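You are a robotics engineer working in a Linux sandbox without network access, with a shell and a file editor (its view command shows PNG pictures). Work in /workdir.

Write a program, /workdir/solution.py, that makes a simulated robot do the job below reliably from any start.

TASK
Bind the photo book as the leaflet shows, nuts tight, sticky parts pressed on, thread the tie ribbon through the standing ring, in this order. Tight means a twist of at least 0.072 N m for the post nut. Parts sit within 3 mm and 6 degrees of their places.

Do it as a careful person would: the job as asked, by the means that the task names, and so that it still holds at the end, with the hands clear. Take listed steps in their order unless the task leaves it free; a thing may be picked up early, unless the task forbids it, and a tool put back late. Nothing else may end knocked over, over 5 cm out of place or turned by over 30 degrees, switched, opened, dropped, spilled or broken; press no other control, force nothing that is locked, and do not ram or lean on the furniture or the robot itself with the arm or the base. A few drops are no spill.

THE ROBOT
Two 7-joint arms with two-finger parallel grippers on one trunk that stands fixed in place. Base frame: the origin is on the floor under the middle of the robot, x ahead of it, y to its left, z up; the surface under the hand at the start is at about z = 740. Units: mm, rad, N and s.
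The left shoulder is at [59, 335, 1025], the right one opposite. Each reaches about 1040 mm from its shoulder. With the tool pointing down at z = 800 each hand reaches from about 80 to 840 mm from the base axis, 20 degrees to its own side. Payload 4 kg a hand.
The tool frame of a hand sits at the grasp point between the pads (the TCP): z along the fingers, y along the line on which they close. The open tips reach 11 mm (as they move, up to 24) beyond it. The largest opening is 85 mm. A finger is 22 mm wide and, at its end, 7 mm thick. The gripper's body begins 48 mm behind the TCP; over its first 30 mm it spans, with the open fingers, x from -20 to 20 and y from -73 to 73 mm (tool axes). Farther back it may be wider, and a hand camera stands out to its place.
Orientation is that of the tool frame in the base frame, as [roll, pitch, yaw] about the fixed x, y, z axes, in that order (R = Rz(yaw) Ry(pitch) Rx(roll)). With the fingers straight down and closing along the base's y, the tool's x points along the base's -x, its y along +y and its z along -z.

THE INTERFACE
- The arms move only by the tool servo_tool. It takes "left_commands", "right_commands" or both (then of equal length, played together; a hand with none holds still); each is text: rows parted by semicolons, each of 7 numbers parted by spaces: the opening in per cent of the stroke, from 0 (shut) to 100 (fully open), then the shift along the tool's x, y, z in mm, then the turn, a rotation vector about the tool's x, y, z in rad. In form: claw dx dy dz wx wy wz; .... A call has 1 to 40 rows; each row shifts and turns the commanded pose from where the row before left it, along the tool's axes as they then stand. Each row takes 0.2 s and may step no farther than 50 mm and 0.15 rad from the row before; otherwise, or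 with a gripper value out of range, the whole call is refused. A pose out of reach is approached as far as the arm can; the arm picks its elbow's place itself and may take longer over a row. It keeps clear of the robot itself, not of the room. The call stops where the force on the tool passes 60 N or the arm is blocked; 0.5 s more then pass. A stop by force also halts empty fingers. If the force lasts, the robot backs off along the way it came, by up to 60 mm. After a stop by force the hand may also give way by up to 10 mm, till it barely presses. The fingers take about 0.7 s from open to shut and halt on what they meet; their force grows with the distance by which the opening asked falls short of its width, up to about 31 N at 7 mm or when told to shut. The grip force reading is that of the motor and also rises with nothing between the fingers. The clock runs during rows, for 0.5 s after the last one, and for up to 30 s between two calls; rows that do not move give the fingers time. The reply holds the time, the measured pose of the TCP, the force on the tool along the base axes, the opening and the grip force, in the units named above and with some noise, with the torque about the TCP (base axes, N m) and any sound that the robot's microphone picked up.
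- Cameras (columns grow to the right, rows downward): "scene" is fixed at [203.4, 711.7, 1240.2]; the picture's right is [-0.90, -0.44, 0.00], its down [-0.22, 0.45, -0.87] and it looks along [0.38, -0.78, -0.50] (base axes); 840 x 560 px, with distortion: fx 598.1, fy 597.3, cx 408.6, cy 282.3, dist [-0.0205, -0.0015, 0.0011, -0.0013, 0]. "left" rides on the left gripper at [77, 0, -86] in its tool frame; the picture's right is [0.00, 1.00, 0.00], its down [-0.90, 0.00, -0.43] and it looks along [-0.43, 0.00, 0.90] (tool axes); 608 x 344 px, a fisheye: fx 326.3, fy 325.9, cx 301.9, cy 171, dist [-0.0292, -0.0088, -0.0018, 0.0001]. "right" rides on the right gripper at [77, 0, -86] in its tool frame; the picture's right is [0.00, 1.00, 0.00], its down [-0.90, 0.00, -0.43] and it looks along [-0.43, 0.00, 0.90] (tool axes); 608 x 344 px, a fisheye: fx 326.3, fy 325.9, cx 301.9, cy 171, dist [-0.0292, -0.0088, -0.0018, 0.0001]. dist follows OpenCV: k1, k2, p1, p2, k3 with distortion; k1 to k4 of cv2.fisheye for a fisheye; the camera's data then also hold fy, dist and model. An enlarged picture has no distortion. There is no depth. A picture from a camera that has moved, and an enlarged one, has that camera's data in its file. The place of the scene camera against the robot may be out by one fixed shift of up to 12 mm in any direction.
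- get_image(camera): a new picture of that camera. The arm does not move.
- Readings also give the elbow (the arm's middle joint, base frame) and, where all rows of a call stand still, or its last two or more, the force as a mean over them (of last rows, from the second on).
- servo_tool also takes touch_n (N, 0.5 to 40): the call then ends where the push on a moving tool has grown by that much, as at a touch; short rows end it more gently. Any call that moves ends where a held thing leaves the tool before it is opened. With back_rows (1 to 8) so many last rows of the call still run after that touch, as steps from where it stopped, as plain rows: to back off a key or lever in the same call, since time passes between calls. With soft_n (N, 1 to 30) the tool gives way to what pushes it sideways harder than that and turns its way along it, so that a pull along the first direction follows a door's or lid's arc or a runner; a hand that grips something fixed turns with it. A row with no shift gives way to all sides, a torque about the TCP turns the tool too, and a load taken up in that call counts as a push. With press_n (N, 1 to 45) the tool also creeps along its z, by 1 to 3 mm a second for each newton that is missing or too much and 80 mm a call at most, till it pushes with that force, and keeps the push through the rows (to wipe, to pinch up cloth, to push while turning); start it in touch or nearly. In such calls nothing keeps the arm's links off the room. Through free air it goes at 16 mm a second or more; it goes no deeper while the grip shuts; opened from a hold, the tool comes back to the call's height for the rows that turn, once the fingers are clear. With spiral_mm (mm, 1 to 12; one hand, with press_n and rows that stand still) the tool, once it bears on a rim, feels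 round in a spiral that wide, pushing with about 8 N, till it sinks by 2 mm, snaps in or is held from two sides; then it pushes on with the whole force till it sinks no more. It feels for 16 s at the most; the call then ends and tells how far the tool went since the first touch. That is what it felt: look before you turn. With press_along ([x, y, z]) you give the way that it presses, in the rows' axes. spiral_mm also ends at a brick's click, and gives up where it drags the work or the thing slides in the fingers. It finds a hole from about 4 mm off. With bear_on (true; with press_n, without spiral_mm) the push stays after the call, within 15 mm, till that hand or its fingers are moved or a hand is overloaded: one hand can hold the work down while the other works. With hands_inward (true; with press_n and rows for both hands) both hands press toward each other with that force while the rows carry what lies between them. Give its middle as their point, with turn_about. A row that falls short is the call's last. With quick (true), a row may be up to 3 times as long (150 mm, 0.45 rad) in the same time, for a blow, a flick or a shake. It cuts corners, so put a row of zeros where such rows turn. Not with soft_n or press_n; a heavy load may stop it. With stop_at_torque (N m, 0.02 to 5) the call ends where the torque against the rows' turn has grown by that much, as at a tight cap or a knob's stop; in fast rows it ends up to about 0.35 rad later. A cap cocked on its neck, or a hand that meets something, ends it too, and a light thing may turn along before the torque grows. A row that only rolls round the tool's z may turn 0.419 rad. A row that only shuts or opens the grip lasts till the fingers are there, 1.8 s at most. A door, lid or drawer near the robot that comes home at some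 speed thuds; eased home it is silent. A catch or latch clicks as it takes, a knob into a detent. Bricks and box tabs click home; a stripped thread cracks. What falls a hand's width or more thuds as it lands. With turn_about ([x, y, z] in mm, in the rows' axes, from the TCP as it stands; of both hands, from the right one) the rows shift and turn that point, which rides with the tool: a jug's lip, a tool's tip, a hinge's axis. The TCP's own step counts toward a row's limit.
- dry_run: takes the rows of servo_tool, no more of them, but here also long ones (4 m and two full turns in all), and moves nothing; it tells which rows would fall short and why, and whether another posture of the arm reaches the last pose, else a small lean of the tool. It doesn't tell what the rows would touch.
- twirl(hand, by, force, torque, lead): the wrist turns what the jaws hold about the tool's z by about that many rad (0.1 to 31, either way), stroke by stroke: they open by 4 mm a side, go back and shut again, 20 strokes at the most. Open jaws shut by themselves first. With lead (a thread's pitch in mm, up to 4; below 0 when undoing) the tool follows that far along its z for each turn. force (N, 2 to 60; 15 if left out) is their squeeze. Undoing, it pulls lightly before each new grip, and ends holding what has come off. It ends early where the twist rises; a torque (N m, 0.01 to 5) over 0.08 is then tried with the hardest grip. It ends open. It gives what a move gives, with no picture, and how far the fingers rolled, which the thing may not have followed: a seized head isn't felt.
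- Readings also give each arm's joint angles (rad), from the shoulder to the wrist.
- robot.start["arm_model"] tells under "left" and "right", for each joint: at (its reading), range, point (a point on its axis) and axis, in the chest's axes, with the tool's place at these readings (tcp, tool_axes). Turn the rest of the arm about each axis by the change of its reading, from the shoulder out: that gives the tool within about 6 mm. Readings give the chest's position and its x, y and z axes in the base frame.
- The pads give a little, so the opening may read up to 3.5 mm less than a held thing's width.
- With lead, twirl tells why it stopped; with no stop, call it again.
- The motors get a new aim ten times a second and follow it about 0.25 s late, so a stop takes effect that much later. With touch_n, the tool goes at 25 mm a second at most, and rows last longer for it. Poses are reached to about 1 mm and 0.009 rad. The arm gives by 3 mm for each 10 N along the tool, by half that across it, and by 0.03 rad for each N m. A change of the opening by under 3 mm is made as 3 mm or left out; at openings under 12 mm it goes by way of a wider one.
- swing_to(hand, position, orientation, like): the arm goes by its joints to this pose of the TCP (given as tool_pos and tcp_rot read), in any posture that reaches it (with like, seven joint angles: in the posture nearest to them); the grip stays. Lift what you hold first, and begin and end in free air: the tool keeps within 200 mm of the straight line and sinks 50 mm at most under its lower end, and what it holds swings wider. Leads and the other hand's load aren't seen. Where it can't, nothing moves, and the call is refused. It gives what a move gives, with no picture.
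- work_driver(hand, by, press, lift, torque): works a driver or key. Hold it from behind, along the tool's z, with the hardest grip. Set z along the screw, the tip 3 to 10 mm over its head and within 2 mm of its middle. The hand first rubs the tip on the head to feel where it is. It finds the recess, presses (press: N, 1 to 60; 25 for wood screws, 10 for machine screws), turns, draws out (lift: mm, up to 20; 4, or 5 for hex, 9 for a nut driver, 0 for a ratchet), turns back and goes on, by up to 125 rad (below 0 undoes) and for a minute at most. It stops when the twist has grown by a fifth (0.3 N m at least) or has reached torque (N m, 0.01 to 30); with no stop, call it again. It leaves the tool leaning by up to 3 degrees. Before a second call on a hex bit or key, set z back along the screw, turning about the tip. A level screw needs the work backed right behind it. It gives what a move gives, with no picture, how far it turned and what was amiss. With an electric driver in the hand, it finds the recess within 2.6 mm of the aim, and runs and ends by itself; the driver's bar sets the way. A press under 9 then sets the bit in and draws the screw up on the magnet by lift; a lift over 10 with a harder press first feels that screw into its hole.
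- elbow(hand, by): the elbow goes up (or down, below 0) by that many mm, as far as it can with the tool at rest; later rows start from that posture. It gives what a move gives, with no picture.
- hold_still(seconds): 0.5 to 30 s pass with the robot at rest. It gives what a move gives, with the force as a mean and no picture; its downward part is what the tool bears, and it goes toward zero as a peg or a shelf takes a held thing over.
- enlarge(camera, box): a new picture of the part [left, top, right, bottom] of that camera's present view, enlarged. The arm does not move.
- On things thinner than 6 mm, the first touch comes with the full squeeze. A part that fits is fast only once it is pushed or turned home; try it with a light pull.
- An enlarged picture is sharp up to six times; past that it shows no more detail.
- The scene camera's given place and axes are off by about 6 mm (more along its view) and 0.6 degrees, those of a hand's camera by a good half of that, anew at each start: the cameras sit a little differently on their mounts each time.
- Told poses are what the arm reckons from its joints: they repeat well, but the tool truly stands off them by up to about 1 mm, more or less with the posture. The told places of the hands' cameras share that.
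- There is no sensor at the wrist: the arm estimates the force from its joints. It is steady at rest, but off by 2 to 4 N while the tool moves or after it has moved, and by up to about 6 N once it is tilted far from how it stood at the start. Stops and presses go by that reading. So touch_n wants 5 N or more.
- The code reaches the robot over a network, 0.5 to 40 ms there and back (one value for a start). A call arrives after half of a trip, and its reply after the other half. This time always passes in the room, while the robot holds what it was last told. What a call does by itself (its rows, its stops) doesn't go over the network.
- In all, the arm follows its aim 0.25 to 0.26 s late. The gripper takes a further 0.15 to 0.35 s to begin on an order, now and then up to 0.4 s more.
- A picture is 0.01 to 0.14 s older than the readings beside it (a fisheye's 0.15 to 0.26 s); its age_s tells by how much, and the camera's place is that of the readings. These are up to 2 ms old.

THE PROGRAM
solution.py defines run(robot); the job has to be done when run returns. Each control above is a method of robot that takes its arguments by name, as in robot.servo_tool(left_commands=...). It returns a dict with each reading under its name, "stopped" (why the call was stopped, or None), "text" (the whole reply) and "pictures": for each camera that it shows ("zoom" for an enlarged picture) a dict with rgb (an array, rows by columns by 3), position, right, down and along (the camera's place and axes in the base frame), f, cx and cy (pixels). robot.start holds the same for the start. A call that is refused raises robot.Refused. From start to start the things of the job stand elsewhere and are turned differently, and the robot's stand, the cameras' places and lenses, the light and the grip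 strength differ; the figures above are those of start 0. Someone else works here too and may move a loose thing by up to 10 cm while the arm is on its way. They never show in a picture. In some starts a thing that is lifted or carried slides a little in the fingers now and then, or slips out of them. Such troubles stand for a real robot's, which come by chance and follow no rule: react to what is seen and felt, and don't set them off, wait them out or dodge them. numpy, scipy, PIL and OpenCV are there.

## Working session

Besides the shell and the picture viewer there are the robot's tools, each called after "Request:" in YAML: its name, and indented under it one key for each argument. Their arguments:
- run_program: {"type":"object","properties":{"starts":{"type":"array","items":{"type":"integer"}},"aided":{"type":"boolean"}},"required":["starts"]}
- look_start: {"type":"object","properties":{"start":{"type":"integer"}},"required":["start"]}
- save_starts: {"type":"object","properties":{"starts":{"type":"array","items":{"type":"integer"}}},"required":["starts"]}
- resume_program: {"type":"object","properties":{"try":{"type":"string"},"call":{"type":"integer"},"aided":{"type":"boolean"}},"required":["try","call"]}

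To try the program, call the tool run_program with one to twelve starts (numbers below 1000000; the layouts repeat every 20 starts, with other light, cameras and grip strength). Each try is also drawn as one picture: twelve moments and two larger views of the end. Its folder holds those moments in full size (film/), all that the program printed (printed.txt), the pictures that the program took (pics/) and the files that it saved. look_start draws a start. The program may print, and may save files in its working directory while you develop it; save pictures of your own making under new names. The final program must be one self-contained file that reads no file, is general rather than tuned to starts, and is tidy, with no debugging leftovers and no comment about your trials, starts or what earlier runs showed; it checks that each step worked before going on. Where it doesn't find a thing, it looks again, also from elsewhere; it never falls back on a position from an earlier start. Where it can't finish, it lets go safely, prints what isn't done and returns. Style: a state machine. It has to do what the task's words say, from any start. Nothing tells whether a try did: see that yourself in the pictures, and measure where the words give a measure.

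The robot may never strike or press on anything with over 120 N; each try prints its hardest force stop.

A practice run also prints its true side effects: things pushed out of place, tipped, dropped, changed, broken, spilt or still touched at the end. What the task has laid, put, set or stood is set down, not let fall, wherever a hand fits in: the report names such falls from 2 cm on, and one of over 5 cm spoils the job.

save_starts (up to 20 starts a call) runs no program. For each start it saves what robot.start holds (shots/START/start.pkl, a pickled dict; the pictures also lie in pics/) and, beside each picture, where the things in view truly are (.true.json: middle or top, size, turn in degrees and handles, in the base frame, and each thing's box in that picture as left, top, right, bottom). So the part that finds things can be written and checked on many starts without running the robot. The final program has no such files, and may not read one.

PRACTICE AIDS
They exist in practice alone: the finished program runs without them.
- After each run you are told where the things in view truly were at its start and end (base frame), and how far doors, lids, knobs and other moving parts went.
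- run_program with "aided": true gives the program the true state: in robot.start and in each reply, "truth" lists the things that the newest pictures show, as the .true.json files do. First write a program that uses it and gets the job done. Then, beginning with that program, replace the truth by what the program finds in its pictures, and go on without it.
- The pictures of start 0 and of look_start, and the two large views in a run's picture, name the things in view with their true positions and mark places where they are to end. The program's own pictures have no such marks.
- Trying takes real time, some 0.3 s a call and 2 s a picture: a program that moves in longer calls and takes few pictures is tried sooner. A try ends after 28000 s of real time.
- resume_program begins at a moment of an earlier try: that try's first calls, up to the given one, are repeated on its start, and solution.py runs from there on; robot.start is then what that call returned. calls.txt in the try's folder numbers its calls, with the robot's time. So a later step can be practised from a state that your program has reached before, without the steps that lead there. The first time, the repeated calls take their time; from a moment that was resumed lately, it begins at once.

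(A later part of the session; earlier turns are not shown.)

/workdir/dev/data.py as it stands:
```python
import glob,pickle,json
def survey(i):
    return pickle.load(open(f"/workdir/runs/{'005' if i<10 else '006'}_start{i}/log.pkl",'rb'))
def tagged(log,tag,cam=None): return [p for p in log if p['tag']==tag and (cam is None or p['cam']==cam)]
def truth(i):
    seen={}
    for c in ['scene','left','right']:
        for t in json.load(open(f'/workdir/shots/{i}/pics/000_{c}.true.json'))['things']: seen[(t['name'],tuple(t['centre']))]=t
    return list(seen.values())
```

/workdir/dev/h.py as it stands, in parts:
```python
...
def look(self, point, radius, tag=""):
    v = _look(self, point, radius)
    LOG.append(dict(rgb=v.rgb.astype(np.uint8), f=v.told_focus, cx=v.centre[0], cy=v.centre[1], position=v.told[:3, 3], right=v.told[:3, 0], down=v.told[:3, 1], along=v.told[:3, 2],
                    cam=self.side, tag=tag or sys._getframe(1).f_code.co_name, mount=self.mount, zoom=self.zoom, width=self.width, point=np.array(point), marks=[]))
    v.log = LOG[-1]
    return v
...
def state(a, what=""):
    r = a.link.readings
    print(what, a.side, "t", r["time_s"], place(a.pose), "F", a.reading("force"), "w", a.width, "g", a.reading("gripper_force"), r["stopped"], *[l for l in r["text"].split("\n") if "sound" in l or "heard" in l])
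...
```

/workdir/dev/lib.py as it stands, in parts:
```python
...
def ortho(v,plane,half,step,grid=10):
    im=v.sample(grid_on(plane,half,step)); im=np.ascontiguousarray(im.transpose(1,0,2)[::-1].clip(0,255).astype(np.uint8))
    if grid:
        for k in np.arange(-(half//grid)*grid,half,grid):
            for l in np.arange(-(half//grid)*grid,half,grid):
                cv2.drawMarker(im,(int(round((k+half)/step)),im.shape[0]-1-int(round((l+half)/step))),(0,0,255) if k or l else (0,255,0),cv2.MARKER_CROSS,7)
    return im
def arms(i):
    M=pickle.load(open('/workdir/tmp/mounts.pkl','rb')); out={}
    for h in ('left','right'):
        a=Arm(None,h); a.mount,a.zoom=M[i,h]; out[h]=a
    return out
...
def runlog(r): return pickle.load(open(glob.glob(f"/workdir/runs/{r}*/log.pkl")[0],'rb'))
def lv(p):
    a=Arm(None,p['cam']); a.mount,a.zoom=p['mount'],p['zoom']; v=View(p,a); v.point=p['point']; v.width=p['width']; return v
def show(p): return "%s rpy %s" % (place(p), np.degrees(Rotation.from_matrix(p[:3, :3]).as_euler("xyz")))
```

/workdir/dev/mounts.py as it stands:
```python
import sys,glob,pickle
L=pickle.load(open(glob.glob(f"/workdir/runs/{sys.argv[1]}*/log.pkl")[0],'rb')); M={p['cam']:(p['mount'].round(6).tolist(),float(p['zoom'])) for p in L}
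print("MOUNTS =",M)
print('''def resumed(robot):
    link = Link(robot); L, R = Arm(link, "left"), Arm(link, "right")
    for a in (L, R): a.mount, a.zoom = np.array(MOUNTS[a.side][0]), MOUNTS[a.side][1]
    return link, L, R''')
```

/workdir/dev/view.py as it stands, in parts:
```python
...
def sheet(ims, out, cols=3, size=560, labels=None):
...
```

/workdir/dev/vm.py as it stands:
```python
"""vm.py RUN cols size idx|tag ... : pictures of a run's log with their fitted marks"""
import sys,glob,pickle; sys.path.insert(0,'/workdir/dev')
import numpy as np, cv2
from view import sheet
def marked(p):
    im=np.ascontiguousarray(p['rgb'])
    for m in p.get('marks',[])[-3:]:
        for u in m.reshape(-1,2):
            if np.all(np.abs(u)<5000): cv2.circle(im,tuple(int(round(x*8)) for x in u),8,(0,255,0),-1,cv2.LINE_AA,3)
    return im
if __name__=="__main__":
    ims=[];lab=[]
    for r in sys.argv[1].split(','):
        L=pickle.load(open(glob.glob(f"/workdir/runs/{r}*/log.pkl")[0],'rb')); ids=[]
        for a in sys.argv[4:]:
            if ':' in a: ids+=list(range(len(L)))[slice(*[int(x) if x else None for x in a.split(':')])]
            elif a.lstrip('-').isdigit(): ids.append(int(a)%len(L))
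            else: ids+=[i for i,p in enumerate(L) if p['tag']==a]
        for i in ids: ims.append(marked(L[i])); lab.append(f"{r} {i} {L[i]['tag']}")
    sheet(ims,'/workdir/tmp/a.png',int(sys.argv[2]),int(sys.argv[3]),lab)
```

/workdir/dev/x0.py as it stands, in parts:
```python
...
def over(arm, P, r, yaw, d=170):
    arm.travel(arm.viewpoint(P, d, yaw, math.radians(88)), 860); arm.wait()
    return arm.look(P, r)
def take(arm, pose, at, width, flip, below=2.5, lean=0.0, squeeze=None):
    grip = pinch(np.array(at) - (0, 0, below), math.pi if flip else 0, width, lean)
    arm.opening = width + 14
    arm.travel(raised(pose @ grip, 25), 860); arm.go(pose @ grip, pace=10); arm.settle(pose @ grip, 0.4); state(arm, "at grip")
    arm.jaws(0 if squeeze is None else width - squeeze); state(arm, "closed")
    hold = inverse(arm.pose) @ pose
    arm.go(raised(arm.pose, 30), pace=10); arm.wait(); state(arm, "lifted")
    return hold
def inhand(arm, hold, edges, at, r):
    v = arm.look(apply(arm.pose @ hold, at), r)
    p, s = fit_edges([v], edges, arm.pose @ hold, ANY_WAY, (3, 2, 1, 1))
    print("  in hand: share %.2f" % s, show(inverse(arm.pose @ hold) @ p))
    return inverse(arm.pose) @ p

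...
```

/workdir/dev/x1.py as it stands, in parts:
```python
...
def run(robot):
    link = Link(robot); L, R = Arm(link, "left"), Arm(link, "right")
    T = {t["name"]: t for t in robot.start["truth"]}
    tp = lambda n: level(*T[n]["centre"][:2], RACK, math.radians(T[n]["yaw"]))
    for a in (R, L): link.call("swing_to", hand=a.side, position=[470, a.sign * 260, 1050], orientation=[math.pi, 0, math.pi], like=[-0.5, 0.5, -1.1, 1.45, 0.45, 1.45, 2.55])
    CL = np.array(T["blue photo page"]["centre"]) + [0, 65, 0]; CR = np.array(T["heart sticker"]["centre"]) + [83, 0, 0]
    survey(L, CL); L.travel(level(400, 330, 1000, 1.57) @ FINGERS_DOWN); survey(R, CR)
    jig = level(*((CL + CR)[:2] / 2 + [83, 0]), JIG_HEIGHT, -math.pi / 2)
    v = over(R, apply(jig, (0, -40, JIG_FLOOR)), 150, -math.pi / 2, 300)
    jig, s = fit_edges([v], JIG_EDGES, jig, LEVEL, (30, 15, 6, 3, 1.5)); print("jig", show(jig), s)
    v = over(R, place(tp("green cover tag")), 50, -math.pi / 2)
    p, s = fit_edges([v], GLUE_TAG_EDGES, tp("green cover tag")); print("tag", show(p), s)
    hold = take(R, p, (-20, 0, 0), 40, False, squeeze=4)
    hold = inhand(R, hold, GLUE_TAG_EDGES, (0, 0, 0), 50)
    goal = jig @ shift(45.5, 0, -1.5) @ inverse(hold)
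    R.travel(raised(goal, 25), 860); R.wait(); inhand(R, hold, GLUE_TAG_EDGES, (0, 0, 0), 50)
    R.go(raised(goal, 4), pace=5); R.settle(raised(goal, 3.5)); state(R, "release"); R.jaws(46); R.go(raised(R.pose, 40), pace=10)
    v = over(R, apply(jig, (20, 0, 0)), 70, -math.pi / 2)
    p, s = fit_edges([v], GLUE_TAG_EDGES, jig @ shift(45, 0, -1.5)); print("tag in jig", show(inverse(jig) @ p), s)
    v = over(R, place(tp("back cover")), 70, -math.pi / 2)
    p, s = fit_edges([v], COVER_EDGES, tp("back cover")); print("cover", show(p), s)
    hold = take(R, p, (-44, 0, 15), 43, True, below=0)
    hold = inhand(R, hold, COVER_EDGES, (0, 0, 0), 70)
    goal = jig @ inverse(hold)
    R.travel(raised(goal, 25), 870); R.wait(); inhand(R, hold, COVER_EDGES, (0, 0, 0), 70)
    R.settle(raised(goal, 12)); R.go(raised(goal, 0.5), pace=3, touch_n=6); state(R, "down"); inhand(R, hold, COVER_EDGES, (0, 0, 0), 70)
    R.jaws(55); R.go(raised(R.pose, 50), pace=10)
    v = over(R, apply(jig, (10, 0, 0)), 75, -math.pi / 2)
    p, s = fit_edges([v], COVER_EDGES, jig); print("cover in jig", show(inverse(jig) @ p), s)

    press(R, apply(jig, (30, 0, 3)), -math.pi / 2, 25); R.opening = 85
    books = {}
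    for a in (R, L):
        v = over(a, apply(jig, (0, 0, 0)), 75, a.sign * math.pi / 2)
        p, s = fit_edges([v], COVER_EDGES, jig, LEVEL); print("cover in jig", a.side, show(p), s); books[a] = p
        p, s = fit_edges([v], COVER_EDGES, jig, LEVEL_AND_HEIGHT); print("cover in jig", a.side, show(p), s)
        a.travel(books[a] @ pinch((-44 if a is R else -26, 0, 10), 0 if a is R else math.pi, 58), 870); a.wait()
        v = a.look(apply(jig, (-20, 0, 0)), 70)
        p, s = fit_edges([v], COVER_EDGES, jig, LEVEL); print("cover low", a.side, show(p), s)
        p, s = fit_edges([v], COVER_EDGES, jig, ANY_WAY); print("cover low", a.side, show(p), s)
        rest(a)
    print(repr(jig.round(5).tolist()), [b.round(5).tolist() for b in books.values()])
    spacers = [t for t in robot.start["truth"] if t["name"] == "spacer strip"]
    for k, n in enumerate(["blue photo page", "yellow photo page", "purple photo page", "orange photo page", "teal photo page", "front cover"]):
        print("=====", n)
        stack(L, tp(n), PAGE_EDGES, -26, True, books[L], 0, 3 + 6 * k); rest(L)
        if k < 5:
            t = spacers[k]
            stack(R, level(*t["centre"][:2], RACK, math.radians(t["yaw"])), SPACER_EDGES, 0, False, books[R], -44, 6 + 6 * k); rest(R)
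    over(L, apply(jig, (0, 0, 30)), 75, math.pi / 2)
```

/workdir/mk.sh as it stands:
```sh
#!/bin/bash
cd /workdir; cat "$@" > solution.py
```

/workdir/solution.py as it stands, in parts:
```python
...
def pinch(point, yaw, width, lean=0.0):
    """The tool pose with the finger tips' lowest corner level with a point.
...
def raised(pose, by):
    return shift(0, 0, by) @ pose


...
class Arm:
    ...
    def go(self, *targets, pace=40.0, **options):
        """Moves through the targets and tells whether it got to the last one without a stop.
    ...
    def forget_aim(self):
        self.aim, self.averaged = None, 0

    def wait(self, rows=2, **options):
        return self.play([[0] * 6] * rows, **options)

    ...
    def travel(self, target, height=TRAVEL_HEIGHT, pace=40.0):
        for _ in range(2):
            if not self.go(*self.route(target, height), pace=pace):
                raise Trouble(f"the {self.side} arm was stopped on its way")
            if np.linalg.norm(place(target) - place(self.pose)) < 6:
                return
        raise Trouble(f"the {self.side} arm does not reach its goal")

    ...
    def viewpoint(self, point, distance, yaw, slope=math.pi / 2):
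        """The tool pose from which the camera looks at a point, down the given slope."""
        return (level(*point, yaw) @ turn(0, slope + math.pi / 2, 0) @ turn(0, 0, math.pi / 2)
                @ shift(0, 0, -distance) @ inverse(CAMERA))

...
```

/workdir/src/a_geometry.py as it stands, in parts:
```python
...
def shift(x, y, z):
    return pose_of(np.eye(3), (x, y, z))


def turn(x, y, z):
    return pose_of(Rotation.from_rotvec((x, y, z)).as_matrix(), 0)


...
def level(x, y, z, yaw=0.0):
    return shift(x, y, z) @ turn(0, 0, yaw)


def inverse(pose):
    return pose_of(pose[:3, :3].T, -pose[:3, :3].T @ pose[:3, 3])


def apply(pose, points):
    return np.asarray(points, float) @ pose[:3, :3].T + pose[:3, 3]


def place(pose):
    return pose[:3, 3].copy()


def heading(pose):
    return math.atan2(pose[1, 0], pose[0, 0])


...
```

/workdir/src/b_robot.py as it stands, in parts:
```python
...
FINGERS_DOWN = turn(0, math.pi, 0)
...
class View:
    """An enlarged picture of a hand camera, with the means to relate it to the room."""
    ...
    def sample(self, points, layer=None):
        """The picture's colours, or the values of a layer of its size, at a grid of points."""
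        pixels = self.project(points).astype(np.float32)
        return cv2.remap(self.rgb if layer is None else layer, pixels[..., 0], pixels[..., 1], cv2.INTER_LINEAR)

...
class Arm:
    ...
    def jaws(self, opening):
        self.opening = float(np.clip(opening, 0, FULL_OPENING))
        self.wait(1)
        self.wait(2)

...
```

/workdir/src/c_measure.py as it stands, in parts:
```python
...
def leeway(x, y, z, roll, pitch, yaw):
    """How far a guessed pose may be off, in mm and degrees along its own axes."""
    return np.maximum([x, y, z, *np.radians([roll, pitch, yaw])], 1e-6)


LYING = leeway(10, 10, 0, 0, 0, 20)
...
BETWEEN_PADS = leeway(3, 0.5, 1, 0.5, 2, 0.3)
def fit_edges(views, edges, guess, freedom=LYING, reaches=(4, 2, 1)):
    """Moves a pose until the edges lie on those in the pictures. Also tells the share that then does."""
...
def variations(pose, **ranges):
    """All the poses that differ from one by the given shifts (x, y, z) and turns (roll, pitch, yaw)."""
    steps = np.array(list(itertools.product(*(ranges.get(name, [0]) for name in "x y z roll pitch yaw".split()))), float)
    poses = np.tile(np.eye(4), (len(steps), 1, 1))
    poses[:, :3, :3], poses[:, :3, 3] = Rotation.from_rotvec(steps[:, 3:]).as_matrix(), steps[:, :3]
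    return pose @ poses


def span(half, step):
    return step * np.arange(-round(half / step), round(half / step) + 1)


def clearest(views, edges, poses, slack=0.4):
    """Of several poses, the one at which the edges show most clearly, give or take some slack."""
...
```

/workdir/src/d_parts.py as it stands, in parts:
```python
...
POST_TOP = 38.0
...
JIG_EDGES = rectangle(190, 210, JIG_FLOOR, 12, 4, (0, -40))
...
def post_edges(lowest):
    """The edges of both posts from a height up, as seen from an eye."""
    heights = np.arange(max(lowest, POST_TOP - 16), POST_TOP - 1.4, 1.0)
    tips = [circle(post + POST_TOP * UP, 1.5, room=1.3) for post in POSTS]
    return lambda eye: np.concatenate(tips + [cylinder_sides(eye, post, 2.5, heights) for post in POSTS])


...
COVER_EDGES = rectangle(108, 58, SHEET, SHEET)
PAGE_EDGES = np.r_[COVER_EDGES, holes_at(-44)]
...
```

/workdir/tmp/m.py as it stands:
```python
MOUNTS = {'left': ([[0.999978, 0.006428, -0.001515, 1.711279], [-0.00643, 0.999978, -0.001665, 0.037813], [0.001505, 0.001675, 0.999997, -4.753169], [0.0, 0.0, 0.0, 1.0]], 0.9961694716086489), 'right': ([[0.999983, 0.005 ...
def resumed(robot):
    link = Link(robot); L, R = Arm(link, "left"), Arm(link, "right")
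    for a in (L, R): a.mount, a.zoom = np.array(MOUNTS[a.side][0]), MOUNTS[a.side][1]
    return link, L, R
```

View /workdir/tmp/a.png

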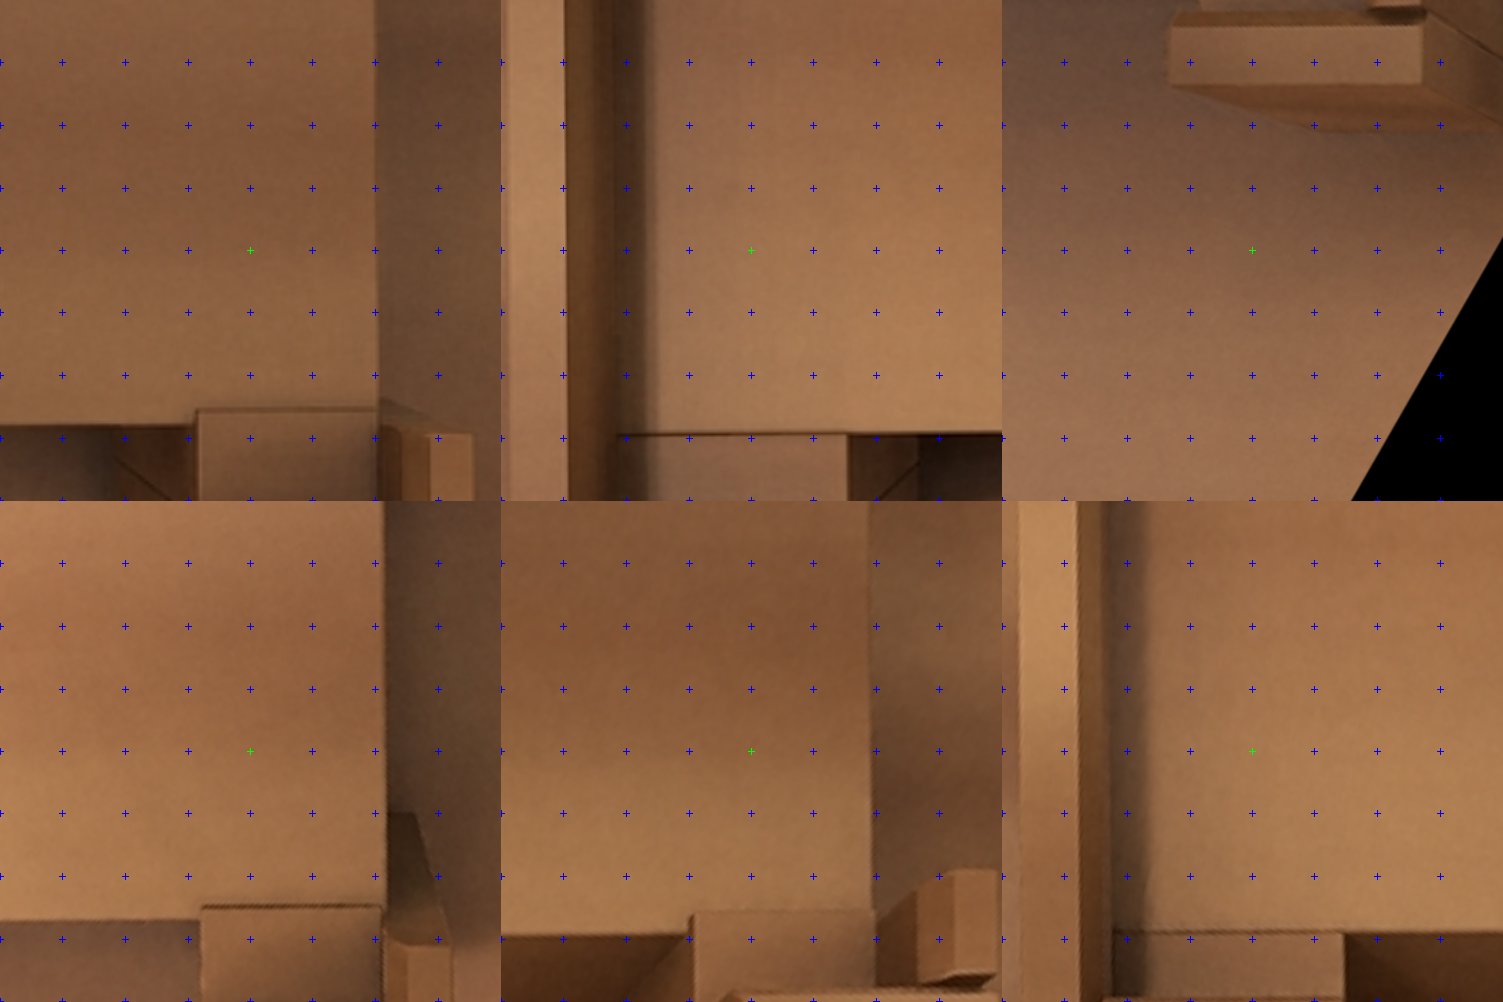

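```bash
cd /workdir; cat > tmp/t.py <<'E'
exec(open('/workdir/dev/lib.py').read())
L=runlog('008') 
A=arms(1); vs=[View(p,A['left']) for p in L if p['tag']=='jig']
j=level(506.28+34.6,-45.83,790,math.radians(-90.6))
j,s=fit_edges(vs,JIG_EDGES,j,leeway(30,30,0,0,0,10),(6,3,1.5)); print(show(j),s)
for v in vs: print(apply(inverse(j),v.eye))
ims=[ortho(vs[k],j@shift(x,y,0),15,15/200,5) for x,y in ((47,23),(47,-23),(-47,23)) for k in (3,1,2,4)]
sheet(ims,'/workdir/tmp/a.png',4,401)
E
python3 tmp/t.py
```

```text
[533.8  -46.21 790.  ] rpy [ -0.    -0.   -89.99] 0.6071428571428571
[   0.93 -174.98  105.92]
[ 91.6  -52.18 168.85]
[ 46.2   29.68 189.63]
[ -1.83   2.75 196.07]
[ -36.36 -100.4   168.83]
```

View /workdir/tmp/a.png

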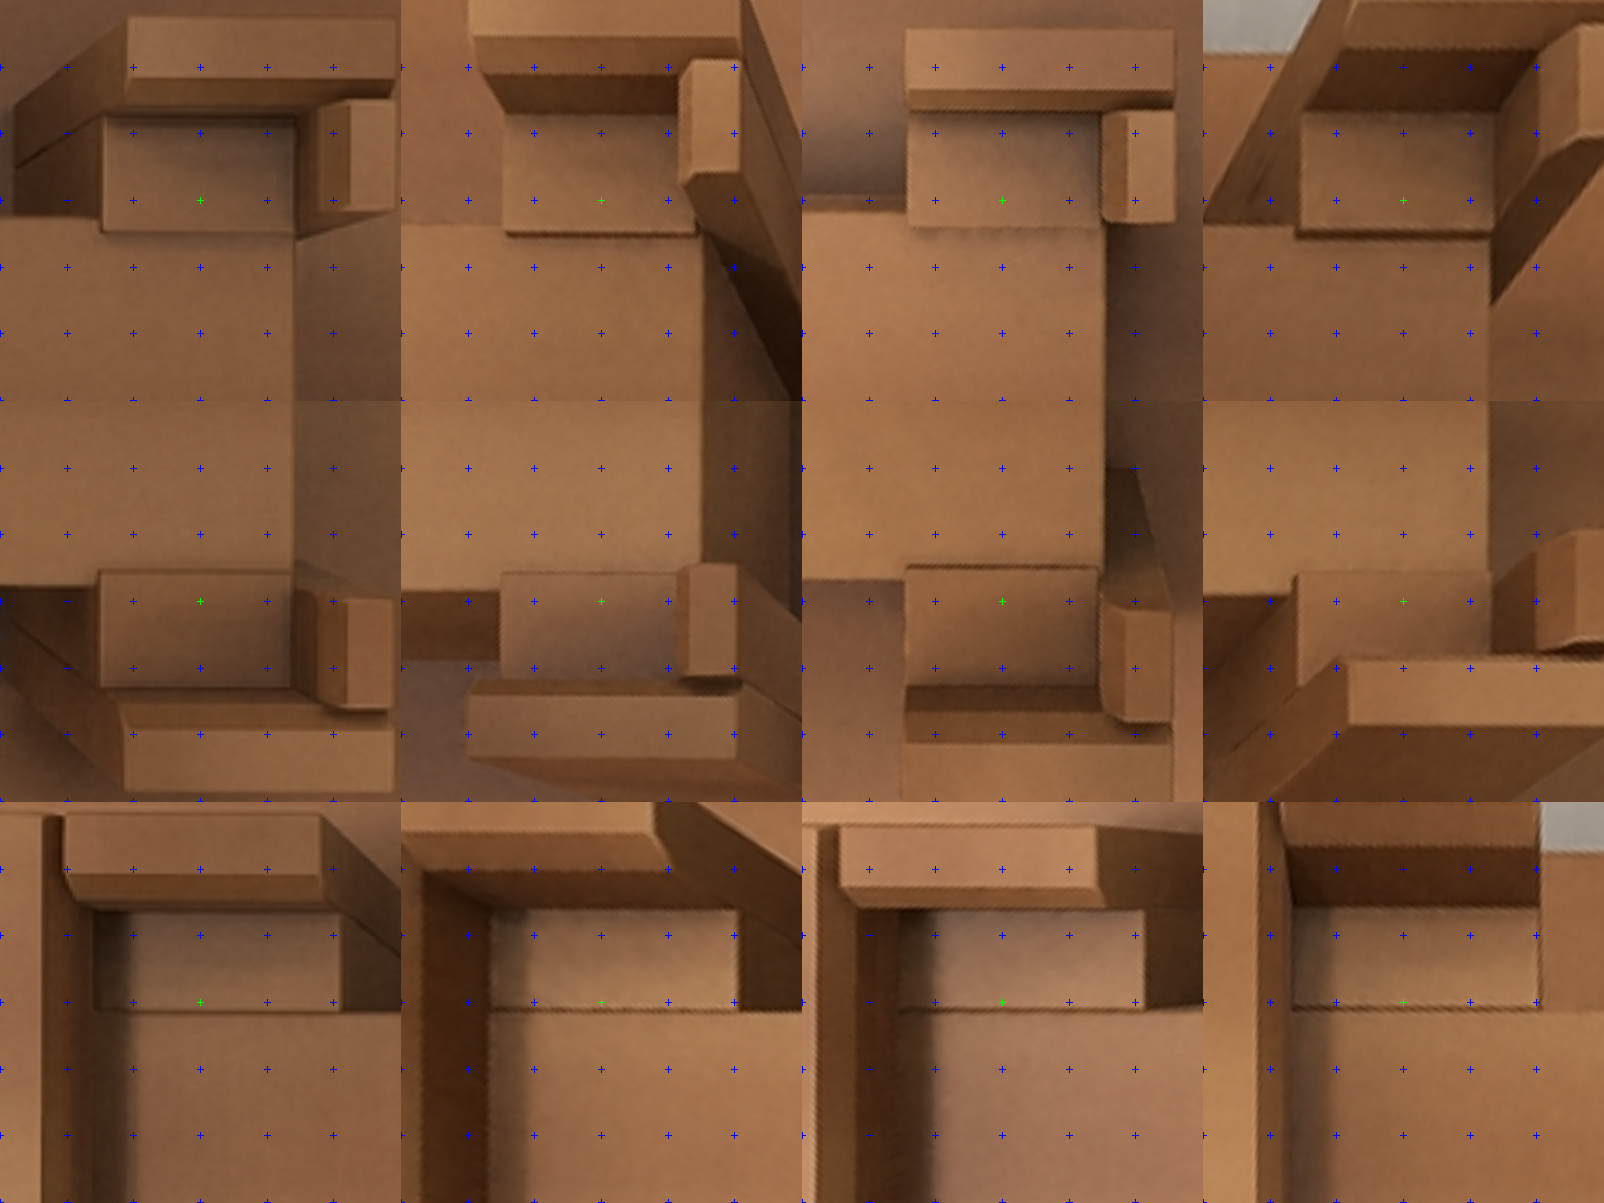

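```bash
cd /workdir; cat > dev/x2.py <<'E'
def side(R, jig, P=(0, -29, 0), r=60):
    P = apply(jig, P); R.travel(R.viewpoint(P, 230, 0, math.radians(8)), 900); R.wait(); R.look(P, r)
@dev
def run(robot):
    link, L, R = resumed(robot)
    jig = level(635, -94.4, 790, math.radians(-89.4))
    R.opening = 0
    for P in ((-25, -15, 3), (-25, 15, 3)):
        g = pinch(apply(jig, P), -math.pi / 2, 0)
        R.travel(raised(g, 20), 870); R.go(raised(g, 2), pace=6); R.wait(10, press_n=25); R.forget_aim(); state(R, "pressed"); R.go(raised(g, 25), pace=10)
    side(R, jig, (0, -29, 0), 25)
    hold = take(R, jig, (-44, 0, 18), 43, False, below=0)
    R.look(apply(R.pose @ hold, (20, 0, 0)), 80)
    P = apply(R.pose @ hold, (0, 0, 0))
    L.travel(L.viewpoint(P, 330, 0, math.radians(8)), 900); L.wait(); L.look(P, 80)
E
./mk.sh src/*.py dev/h.py dev/x0.py tmp/m.py dev/x2.py; sed -i 's/arm.settle(pose @ grip, 0.4); //' dev/x0.py solution.py
```

```text
(no output)
```

Request:
resume_program:
  try: "012_start5"
  call: 111

```text
start 5: the program ran to its end; ended at 186 s after 21 calls; force stops 0; side effects: book back is still touched; picture: runs/014_start5/film.png
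truly, at the start (base frame, mm): green cover tag middle [552.0, -437.0, 755.0], turned -90.0 degrees; back cover middle [552.0, -282.0, 773.0], turned -90.0 degrees; blue photo page middle [540.0, 82.0, 756.0], turned -92.0 degrees; spacer strip middle [635.0, -254.0, 755.0], turned -90.0 degrees; yellow photo page middle [622.0, 213.0, 756.0], turned -89.0 degrees; spacer strip middle [635.0, -302.0, 755.0], turned -90.0 degrees; purple photo page middle [457.0, 82.0, 756.0], turned -88.0 degrees; spacer strip middle [635.0, -350.0, 755.0], turned -90.0 degrees; orange photo page middle [623.0, 83.0, 756.0], turned -91.0 degrees; spacer strip middle [635.0, -398.0, 755.0], turned -90.0 degrees; teal photo page middle [456.0, 212.0, 756.0], turned -89.0 degrees; spacer strip middle [635.0, -446.0, 755.0], turned -90.0 degrees; front cover middle [539.0, 212.0, 755.0], turned -90.0 degrees; white cover tag middle [469.0, -265.0, 755.0], turned -90.0 degrees; heart sticker middle [470.0, -342.0, 756.0], turned -90.0 degrees; standing ring middle [471.0, -311.0, 760.0], turned 2.0 degrees
truly, at the end (base frame, mm): green cover tag middle [635.0, -140.0, 820.0], turned -90.0 degrees; back cover middle [635.0, -94.0, 840.0], turned -90.0 degrees; blue photo page middle [540.0, 82.0, 756.0], turned -92.0 degrees; spacer strip middle [635.0, -254.0, 755.0], turned -90.0 degrees; yellow photo page middle [622.0, 213.0, 756.0], turned -89.0 degrees; spacer strip middle [635.0, -302.0, 755.0], turned -90.0 degrees; purple photo page middle [457.0, 82.0, 756.0], turned -88.0 degrees; spacer strip middle [635.0, -350.0, 755.0], turned -90.0 degrees; orange photo page middle [623.0, 83.0, 756.0], turned -91.0 degrees; spacer strip middle [635.0, -398.0, 755.0], turned -90.0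 degrees; teal photo page middle [456.0, 212.0, 756.0], turned -89.0 degrees; spacer strip middle [635.0, -446.0, 755.0], turned -90.0 degrees; front cover middle [539.0, 212.0, 755.0], turned -90.0 degrees; white cover tag middle [469.0, -265.0, 755.0], turned -90.0 degrees; heart sticker middle [470.0, -342.0, 756.0], turned -90.0 degrees; post nut middle [450.0, -402.0, 751.0], turned -64.0 degrees
```

```bash
cd /workdir; cat runs/014*/out.txt; python3 dev/vm.py 014 3 600 0:
```

```text
pressed right t 157.8 [620.4 -69.  816.5] F [-7.5, -3.0, 24.8] w 0.0 g 32.3 None
pressed right t 164.5 [650.9 -69.  816.5] F [-6.5, -2.9, 25.0] w 0.0 g 33.1 None
at grip right t 176.0 [635.  -50.1 830. ] F [1.1, 0.9, -0.1] w 56.8 g 0.1 None
closed right t 178.6 [635.1 -50.1 830.3] F [0.9, 1.0, -0.4] w 42.2 g 42.6 None
lifted right t 181.1 [635.  -49.8 860.4] F [1.0, -0.1, -0.4] w 42.2 g 43.0 None
```

View /workdir/tmp/a.png

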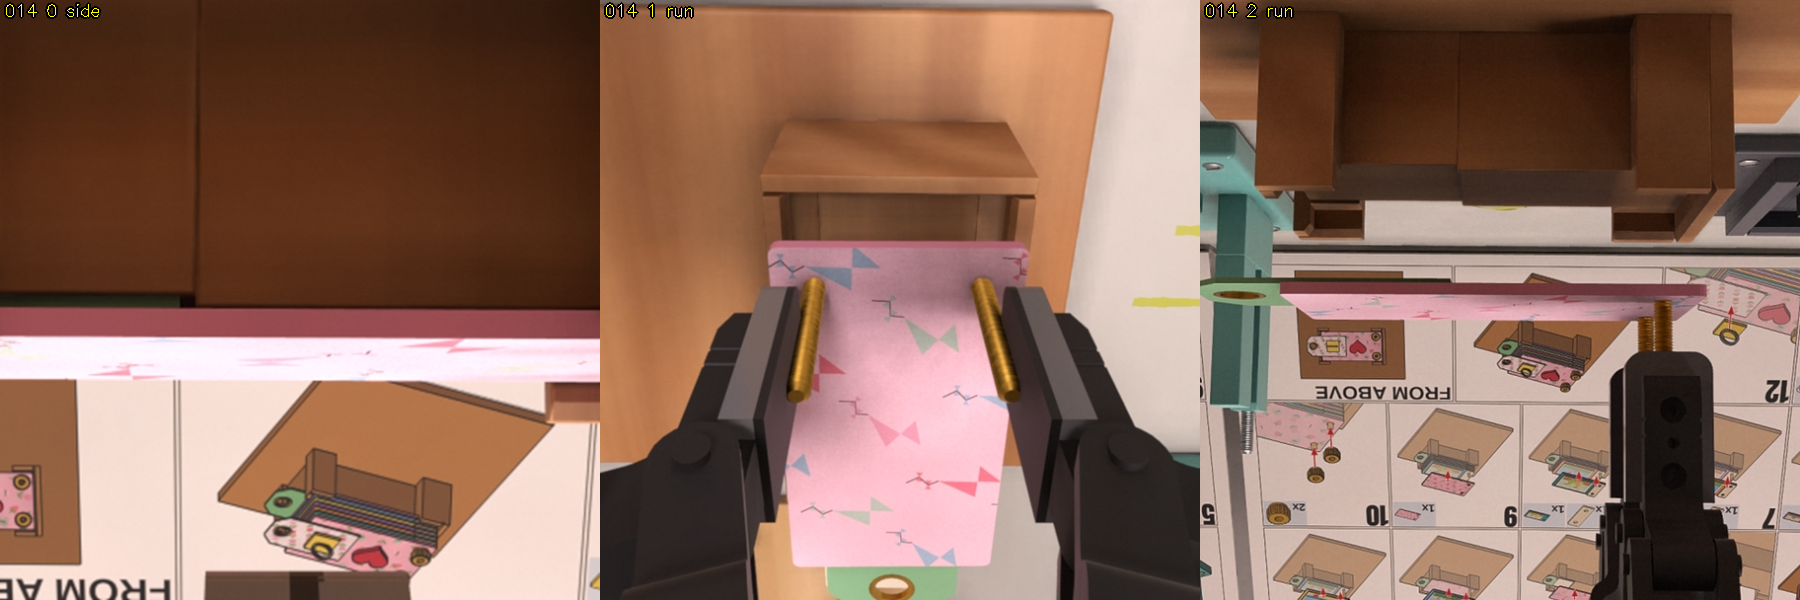

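```bash
cd /workdir; cat > tmp/t.py <<'E'
exec(open('/workdir/dev/lib.py').read())
L=runlog('014'); ims=[]
jig=level(635.1,-94.4,790,math.radians(-89.5))
def prof(v,x,y,z0=-5,z1=14):
    z=np.arange(z0,z1,0.05); P=apply(jig,np.c_[np.full_like(z,x),np.full_like(z,y),z]); c=np.mean([v.sample((P+[0,d,0])[None])[0] for d in np.linspace(-2,2,19)],0)
    g=np.linalg.norm(ndimage.gaussian_filter1d(np.log(c+10),3,axis=0,order=1),axis=1)
    pk=[(round(z[i],2),int(g[i]*1000)) for i in range(1,len(z)-1) if g[i]>g[i-1] and g[i]>=g[i+1] and g[i]>0.012]
    return [(float(a),b) for a,b in pk]
v=lv(L[2])
for x in (-20,3,16,25): print(x,prof(v,x,-22,-5,4))
print('cover',prof(v,0,-29,26,38),'tag',prof(v,25,-20,26,38),prof(v,63,-20,26,38))
side=jig@shift(0,-22,0)@turn(math.pi/2,0,0)
ims=[ortho(v,side@shift(10,0,0),10,0.04,2),ortho(lv(L[0]),side@shift(10,0,0),10,0.04,2),ortho(v,side@shift(56,31,-2),10,0.04,2)]
sheet(ims,'/workdir/tmp/a.png',3,501)
E
python3 tmp/t.py
```

```text
-20 [(-1.2, 28), (-0.75, 37), (-0.35, 24)]
3 [(-0.75, 37), (-0.4, 27)]
16 [(-2.15, 35), (-1.65, 28)]
25 [(-2.05, 18), (-1.6, 23)]
cover [(26.3, 82), (30.4, 177), (33.35, 123), (36.4, 12), (36.85, 17), (37.6, 23)] tag [(26.2, 157), (26.6, 33), (28.0, 137), (29.0, 111), (32.1, 157), (35.05, 15), (35.6, 12)] [(28.25, 96), (29.15, 18), (29.7, 173), (32.05, 160), (33.75, 158), (35.45, 42)]
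```

View /workdir/tmp/a.png

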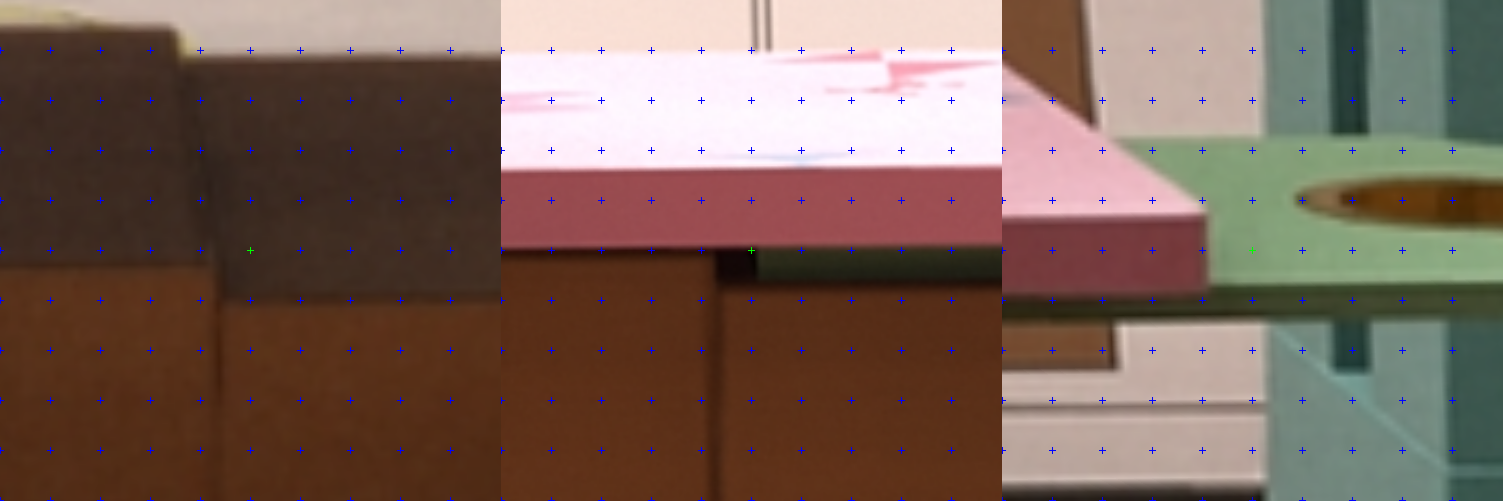

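```bash
cd /workdir
sed -i 's/^COVER_EDGES = .*/COVER_EDGES = rectangle(108, 58, 3, 3)/; s/^PAGE_EDGES = .*/PAGE_EDGES = np.r_[rectangle(108, 58, SHEET, SHEET), holes_at(-44)]/' src/d_parts.py
python3 - <<'E'
s=open('/workdir/dev/x0.py').read()
a=s.index('def inhand'); 
s=s[:a]+'''def inhand(arm, hold, edges, at, r, v=None, free=BETWEEN_PADS):
    v = v or arm.look(apply(arm.pose @ hold, at), r)
    p, s = fit_edges([v], edges, v.tool @ hold, free, (3, 2, 1, 1))
    print("  in hand: share %.2f" % s, show(inverse(v.tool @ hold) @ p))
    return inverse(v.tool) @ p
def press(arm, P, yaw, force, width=0):
    arm.opening = width
    g = pinch(P, yaw, width)
    arm.travel(raised(g, 20), 870); arm.go(raised(g, 2), pace=6)
    r = arm.wait(10, press_n=force); arm.forget_aim(); state(arm, "pressed")
    arm.go(raised(g, 25), pace=10)
def posts(v, book, z):
    p = clearest([v], post_edges(z + 1), variations(book, x=span(5, 0.4), y=span(4, 0.4)))
    p, s = fit_edges([v], post_edges(z + 1), p, leeway(3, 3, 0.7, 0.5, 0, 1), (1.2, 1.2, 1.2))
    print("  posts %.2f" % s, show(p @ shift(-44, 0, 38))); return p
def stack(arm, pose, edges, at, flip, book, x, z):
    hx = -44 - x
    yaw = heading(pose) + (math.pi if flip else 0)
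    v = over(arm, place(pose), 70 if x == 0 else 45, yaw)
    p, s = fit_edges([v], edges, pose, LYING, (3, 2, 1)); print("part", show(p), s)
    hold = take(arm, p, (at, 0, 0), 58, flip, squeeze=6)
    hold = inhand(arm, hold, edges, (hx, 0, 0), 45)
    goal = book @ shift(x, 0, 0) @ inverse(hold)
    arm.travel(raised(goal, POST_TOP + 6) @ shift(28, 0, 0), 870); arm.wait()
    v = arm.look(apply(arm.pose @ hold, (hx, 0, 0)), 45); hold = inhand(arm, hold, edges, (hx, 0, 0), 45, v)
    book = posts(v, book, z); flat = level(*place(book), heading(book))
    goal = flat @ shift(x, 0, 0) @ inverse(hold)
    for h in (6, 4.5, 3, 1.5):
        arm.go(raised(goal, POST_TOP + h), pace=10); print("  err", place(arm.pose) - place(raised(goal, POST_TOP + h)), end="")
    print()
    arm.go(raised(goal, POST_TOP - 5), pace=1, touch_n=6); arm.wait(); state(arm, "on posts"); inhand(arm, hold, edges, (hx, 0, 0), 45)
    arm.go(raised(goal, max(z + 3.5, 12)), pace=4); state(arm, "down")
    arm.jaws(66); arm.go(raised(goal, POST_TOP + 25), pace=10)
    v = over(arm, apply(book, (-44 if x else -20, 0, z)), 45 if x else 80, yaw, 150)
    p, s = fit_edges([v], edges, flat @ shift(x, 0, z), leeway(2, 2, 2, 2, 2, 2), (2, 1, 1)); print("  lies %.2f" % s, show(inverse(flat) @ p))
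    return posts(v, book, z + 3)
def rest(arm): arm.travel(level(430, arm.sign * 330, 930, arm.sign * 1.57) @ FINGERS_DOWN)
'''
open('/workdir/dev/x0.py','w').write(s)
s=open('/workdir/dev/x1.py').read()
s=s.replace("LEVEL, (30,","leeway(30,30,0,0,0,10), (30,").replace("shift(45.5, 0, -1.5)","shift(45, 0, -1.35)")
s=s.replace("R.go(raised(goal, 4), pace=5); R.settle(raised(goal, 3.5))","[R.go(raised(goal, h), pace=5) for h in (12, 8, 5, 3.5)]")
s=s.replace("R.settle(raised(goal, 12)); R.go(raised(goal, 0.5), pace=3, touch_n=6)","[R.go(raised(goal, h), pace=5) for h in (16, 13, 10)]; R.go(raised(goal, -5), pace=2, touch_n=5)")
s=s.replace("hold = inhand(R, hold, COVER_EDGES, (0, 0, 0), 70)","hold = inhand(R, hold, COVER_EDGES, (0, 0, 0), 70, free=leeway(2,1,1,0.3,1,3))")
a=s.index("    books = {}"); b=s.index("    spacers =")
s=s[:a]+'''    books = {}
    for a in (R, L):
        v = over(a, apply(jig, (-30, 0, 0)), 75, a.sign * math.pi / 2)
        p, s = fit_edges([v], COVER_EDGES, jig, leeway(3, 3, 2, 1, 1, 2)); print("cover in jig", a.side, show(p), s); books[a] = posts(v, p, 3)
        rest(a)
'''+s[b:]
s=s.replace('stack(L, tp(n), PAGE_EDGES, -26, True, books[L], 0, 3 + 6 * k)','books[L] = stack(L, tp(n), PAGE_EDGES, -40, True, books[L], 0, 3 + 5 * k)')
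s=s.replace('stack(R, level','books[R] = stack(R, level').replace("6 + 6 * k","5.5 + 5 * k")
s+='''    P = apply(jig, (-35, -29, 20)); L.travel(L.viewpoint(P, 230, 0, math.radians(8)), 900); L.wait(); L.look(P, 30); L.look(P + [0, -50, 0], 40); rest(L)
    print(repr(jig.round(5).tolist()), [b.round(5).tolist() for b in books.values()])
'''
open('/workdir/dev/x1.py','w').write(s)
E
./mk.sh src/*.py dev/h.py dev/x0.py dev/x1.py
```

```text
(no output)
```

Request:
run_program:
  starts: [5]
  aided: true

```text
start 5: the program ran to its end; ended at 139 s after 96 calls; force stops 0; side effects: none; picture: runs/015_start5/film.png
truly, at the start (base frame, mm): green cover tag middle [552.0, -437.0, 755.0], turned -90.0 degrees; back cover middle [552.0, -282.0, 773.0], turned -90.0 degrees; blue photo page middle [540.0, 82.0, 756.0], turned -92.0 degrees; spacer strip middle [635.0, -254.0, 755.0], turned -90.0 degrees; yellow photo page middle [622.0, 213.0, 756.0], turned -89.0 degrees; spacer strip middle [635.0, -302.0, 755.0], turned -90.0 degrees; purple photo page middle [457.0, 82.0, 756.0], turned -88.0 degrees; spacer strip middle [635.0, -350.0, 755.0], turned -90.0 degrees; orange photo page middle [623.0, 83.0, 756.0], turned -91.0 degrees; spacer strip middle [635.0, -398.0, 755.0], turned -90.0 degrees; teal photo page middle [456.0, 212.0, 756.0], turned -89.0 degrees; spacer strip middle [635.0, -446.0, 755.0], turned -90.0 degrees; front cover middle [539.0, 212.0, 755.0], turned -90.0 degrees; white cover tag middle [469.0, -265.0, 755.0], turned -90.0 degrees; heart sticker middle [470.0, -342.0, 756.0], turned -90.0 degrees; standing ring middle [471.0, -311.0, 760.0], turned 2.0 degrees
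truly, at the end (base frame, mm): green cover tag middle [635.0, -139.0, 790.0], turned -90.0 degrees; back cover middle [635.0, -94.0, 810.0], turned -90.0 degrees; blue photo page middle [540.0, 82.0, 756.0], turned -92.0 degrees; spacer strip middle [635.0, -254.0, 755.0], turned -90.0 degrees; yellow photo page middle [622.0, 213.0, 756.0], turned -89.0 degrees; spacer strip middle [635.0, -302.0, 755.0], turned -90.0 degrees; purple photo page middle [457.0, 82.0, 756.0], turned -88.0 degrees; spacer strip middle [635.0, -350.0, 755.0], turned -90.0 degrees; orange photo page middle [623.0, 83.0, 756.0], turned -91.0 degrees; spacer strip middle [635.0, -398.0, 755.0], turned -90.0 degrees; teal photo page middle [456.0, 212.0, 756.0], turned -89.0 degrees; spacer strip middle [635.0, -446.0, 755.0], turned -90.0 degrees; front cover middle [539.0, 212.0, 755.0], turned -90.0 degrees; white cover tag middle [469.0, -265.0, 755.0], turned -90.0 degrees; heart sticker middle [470.0, -342.0, 756.0], turned -90.0 degrees; standing ring middle [471.0, -311.0, 760.0], turned 1.0 degrees
```

```bash
cd /workdir; tail -n +5 runs/015*/out.txt | grep -v -e "^at grip" -e "^lifted" -e "^closed" -e "^part" -e "^down" | cut -c1-400 | sed 's/  */ /g' | awk 'NR<48 || /posts|lies|=====|^\[/'; python3 dev/vm.py 015 4 450 27 28 29 32 33 34 -2 -1
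```

```text
jig [634.81 -94.17 790. ] rpy [ 0. 0. -89.38] 0.265
tag [ 551.84 -436.82 754. ] rpy [ 0. -0. -89.39] 1.0
 in hand: share 0.99 [ 0.65 -0.3 -0.12] rpy [-0.38 0.12 0.3 ]
 in hand: share 1.00 [ 0.03 -0. -0.02] rpy [-0.25 0.02 0.11]
release right t 86.6 [ 634.3 -118.6 812.7] F [2.3, 0.1, 1.5] w 39.9 g 20.7 None
tag in jig [44.14 -0.27 -1.5 ] rpy [-0. 0. 0.57] 1.0
cover [ 551.85 -281.9 754. ] rpy [ 0. 0. -89.36] 0.8855421686746988
 in hand: share 0.89 [ 0.26 0.19 -0.39] rpy [ 0.03 -0.17 0.65]
 in hand: share 0.92 [0.1 0.03 0.05] rpy [-0.07 0.1 -0.02]
 in hand: share 0.92 [1.24 0.01 0.88] rpy [ 0.08 -0.66 0.01]
cover in jig [ 1.16 -0.35 0. ] rpy [-0. 0. 0.16] 0.7530120481927711
pressed right t 134.8 [ 635.3 -124. 817.6] F [-7.0, -2.4, 25.7] w 0.0 g 32.9 None
cover in jig right [634.57 -95.58 791.58] rpy [ 0.01 -0.95 -89.29] 0.9402985074626866
Traceback (most recent call last):
 File "solution.py", line 590, in run
 try: f(robot)
 ~^^^^^^^
 File "solution.py", line 685, in run
 p, s = fit_edges([v], COVER_EDGES, jig, leeway(3, 3, 2, 1, 1, 2)); print("cover in jig", a.side, show(p), s); books[a] = posts(v, p, 3)
 ~~~~~^^^^^^^^^
 File "solution.py", line 626, in posts
 p, s = fit_edges([v], post_edges(z + 1), p, leeway(3, 3, 0.7, 0.5, 0, 1), (1.2, 1.2, 1.2))
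 ~~~~~~~~~^^^^^^^^^^^^^^^^^^^^^^^^^^^^^^^^^^^^^^^^^^^^^^^^^^^^^^^^^^^^^^^^^^^^^^^^^^
 File "solution.py", line 581, in fit_edges
 if hasattr(v, "log"): v.log["marks"].append(v.project(apply(p, edges[:, :3])))
 ~~~~~^^^^^^^
TypeError: 'function' object is not subscriptable
```

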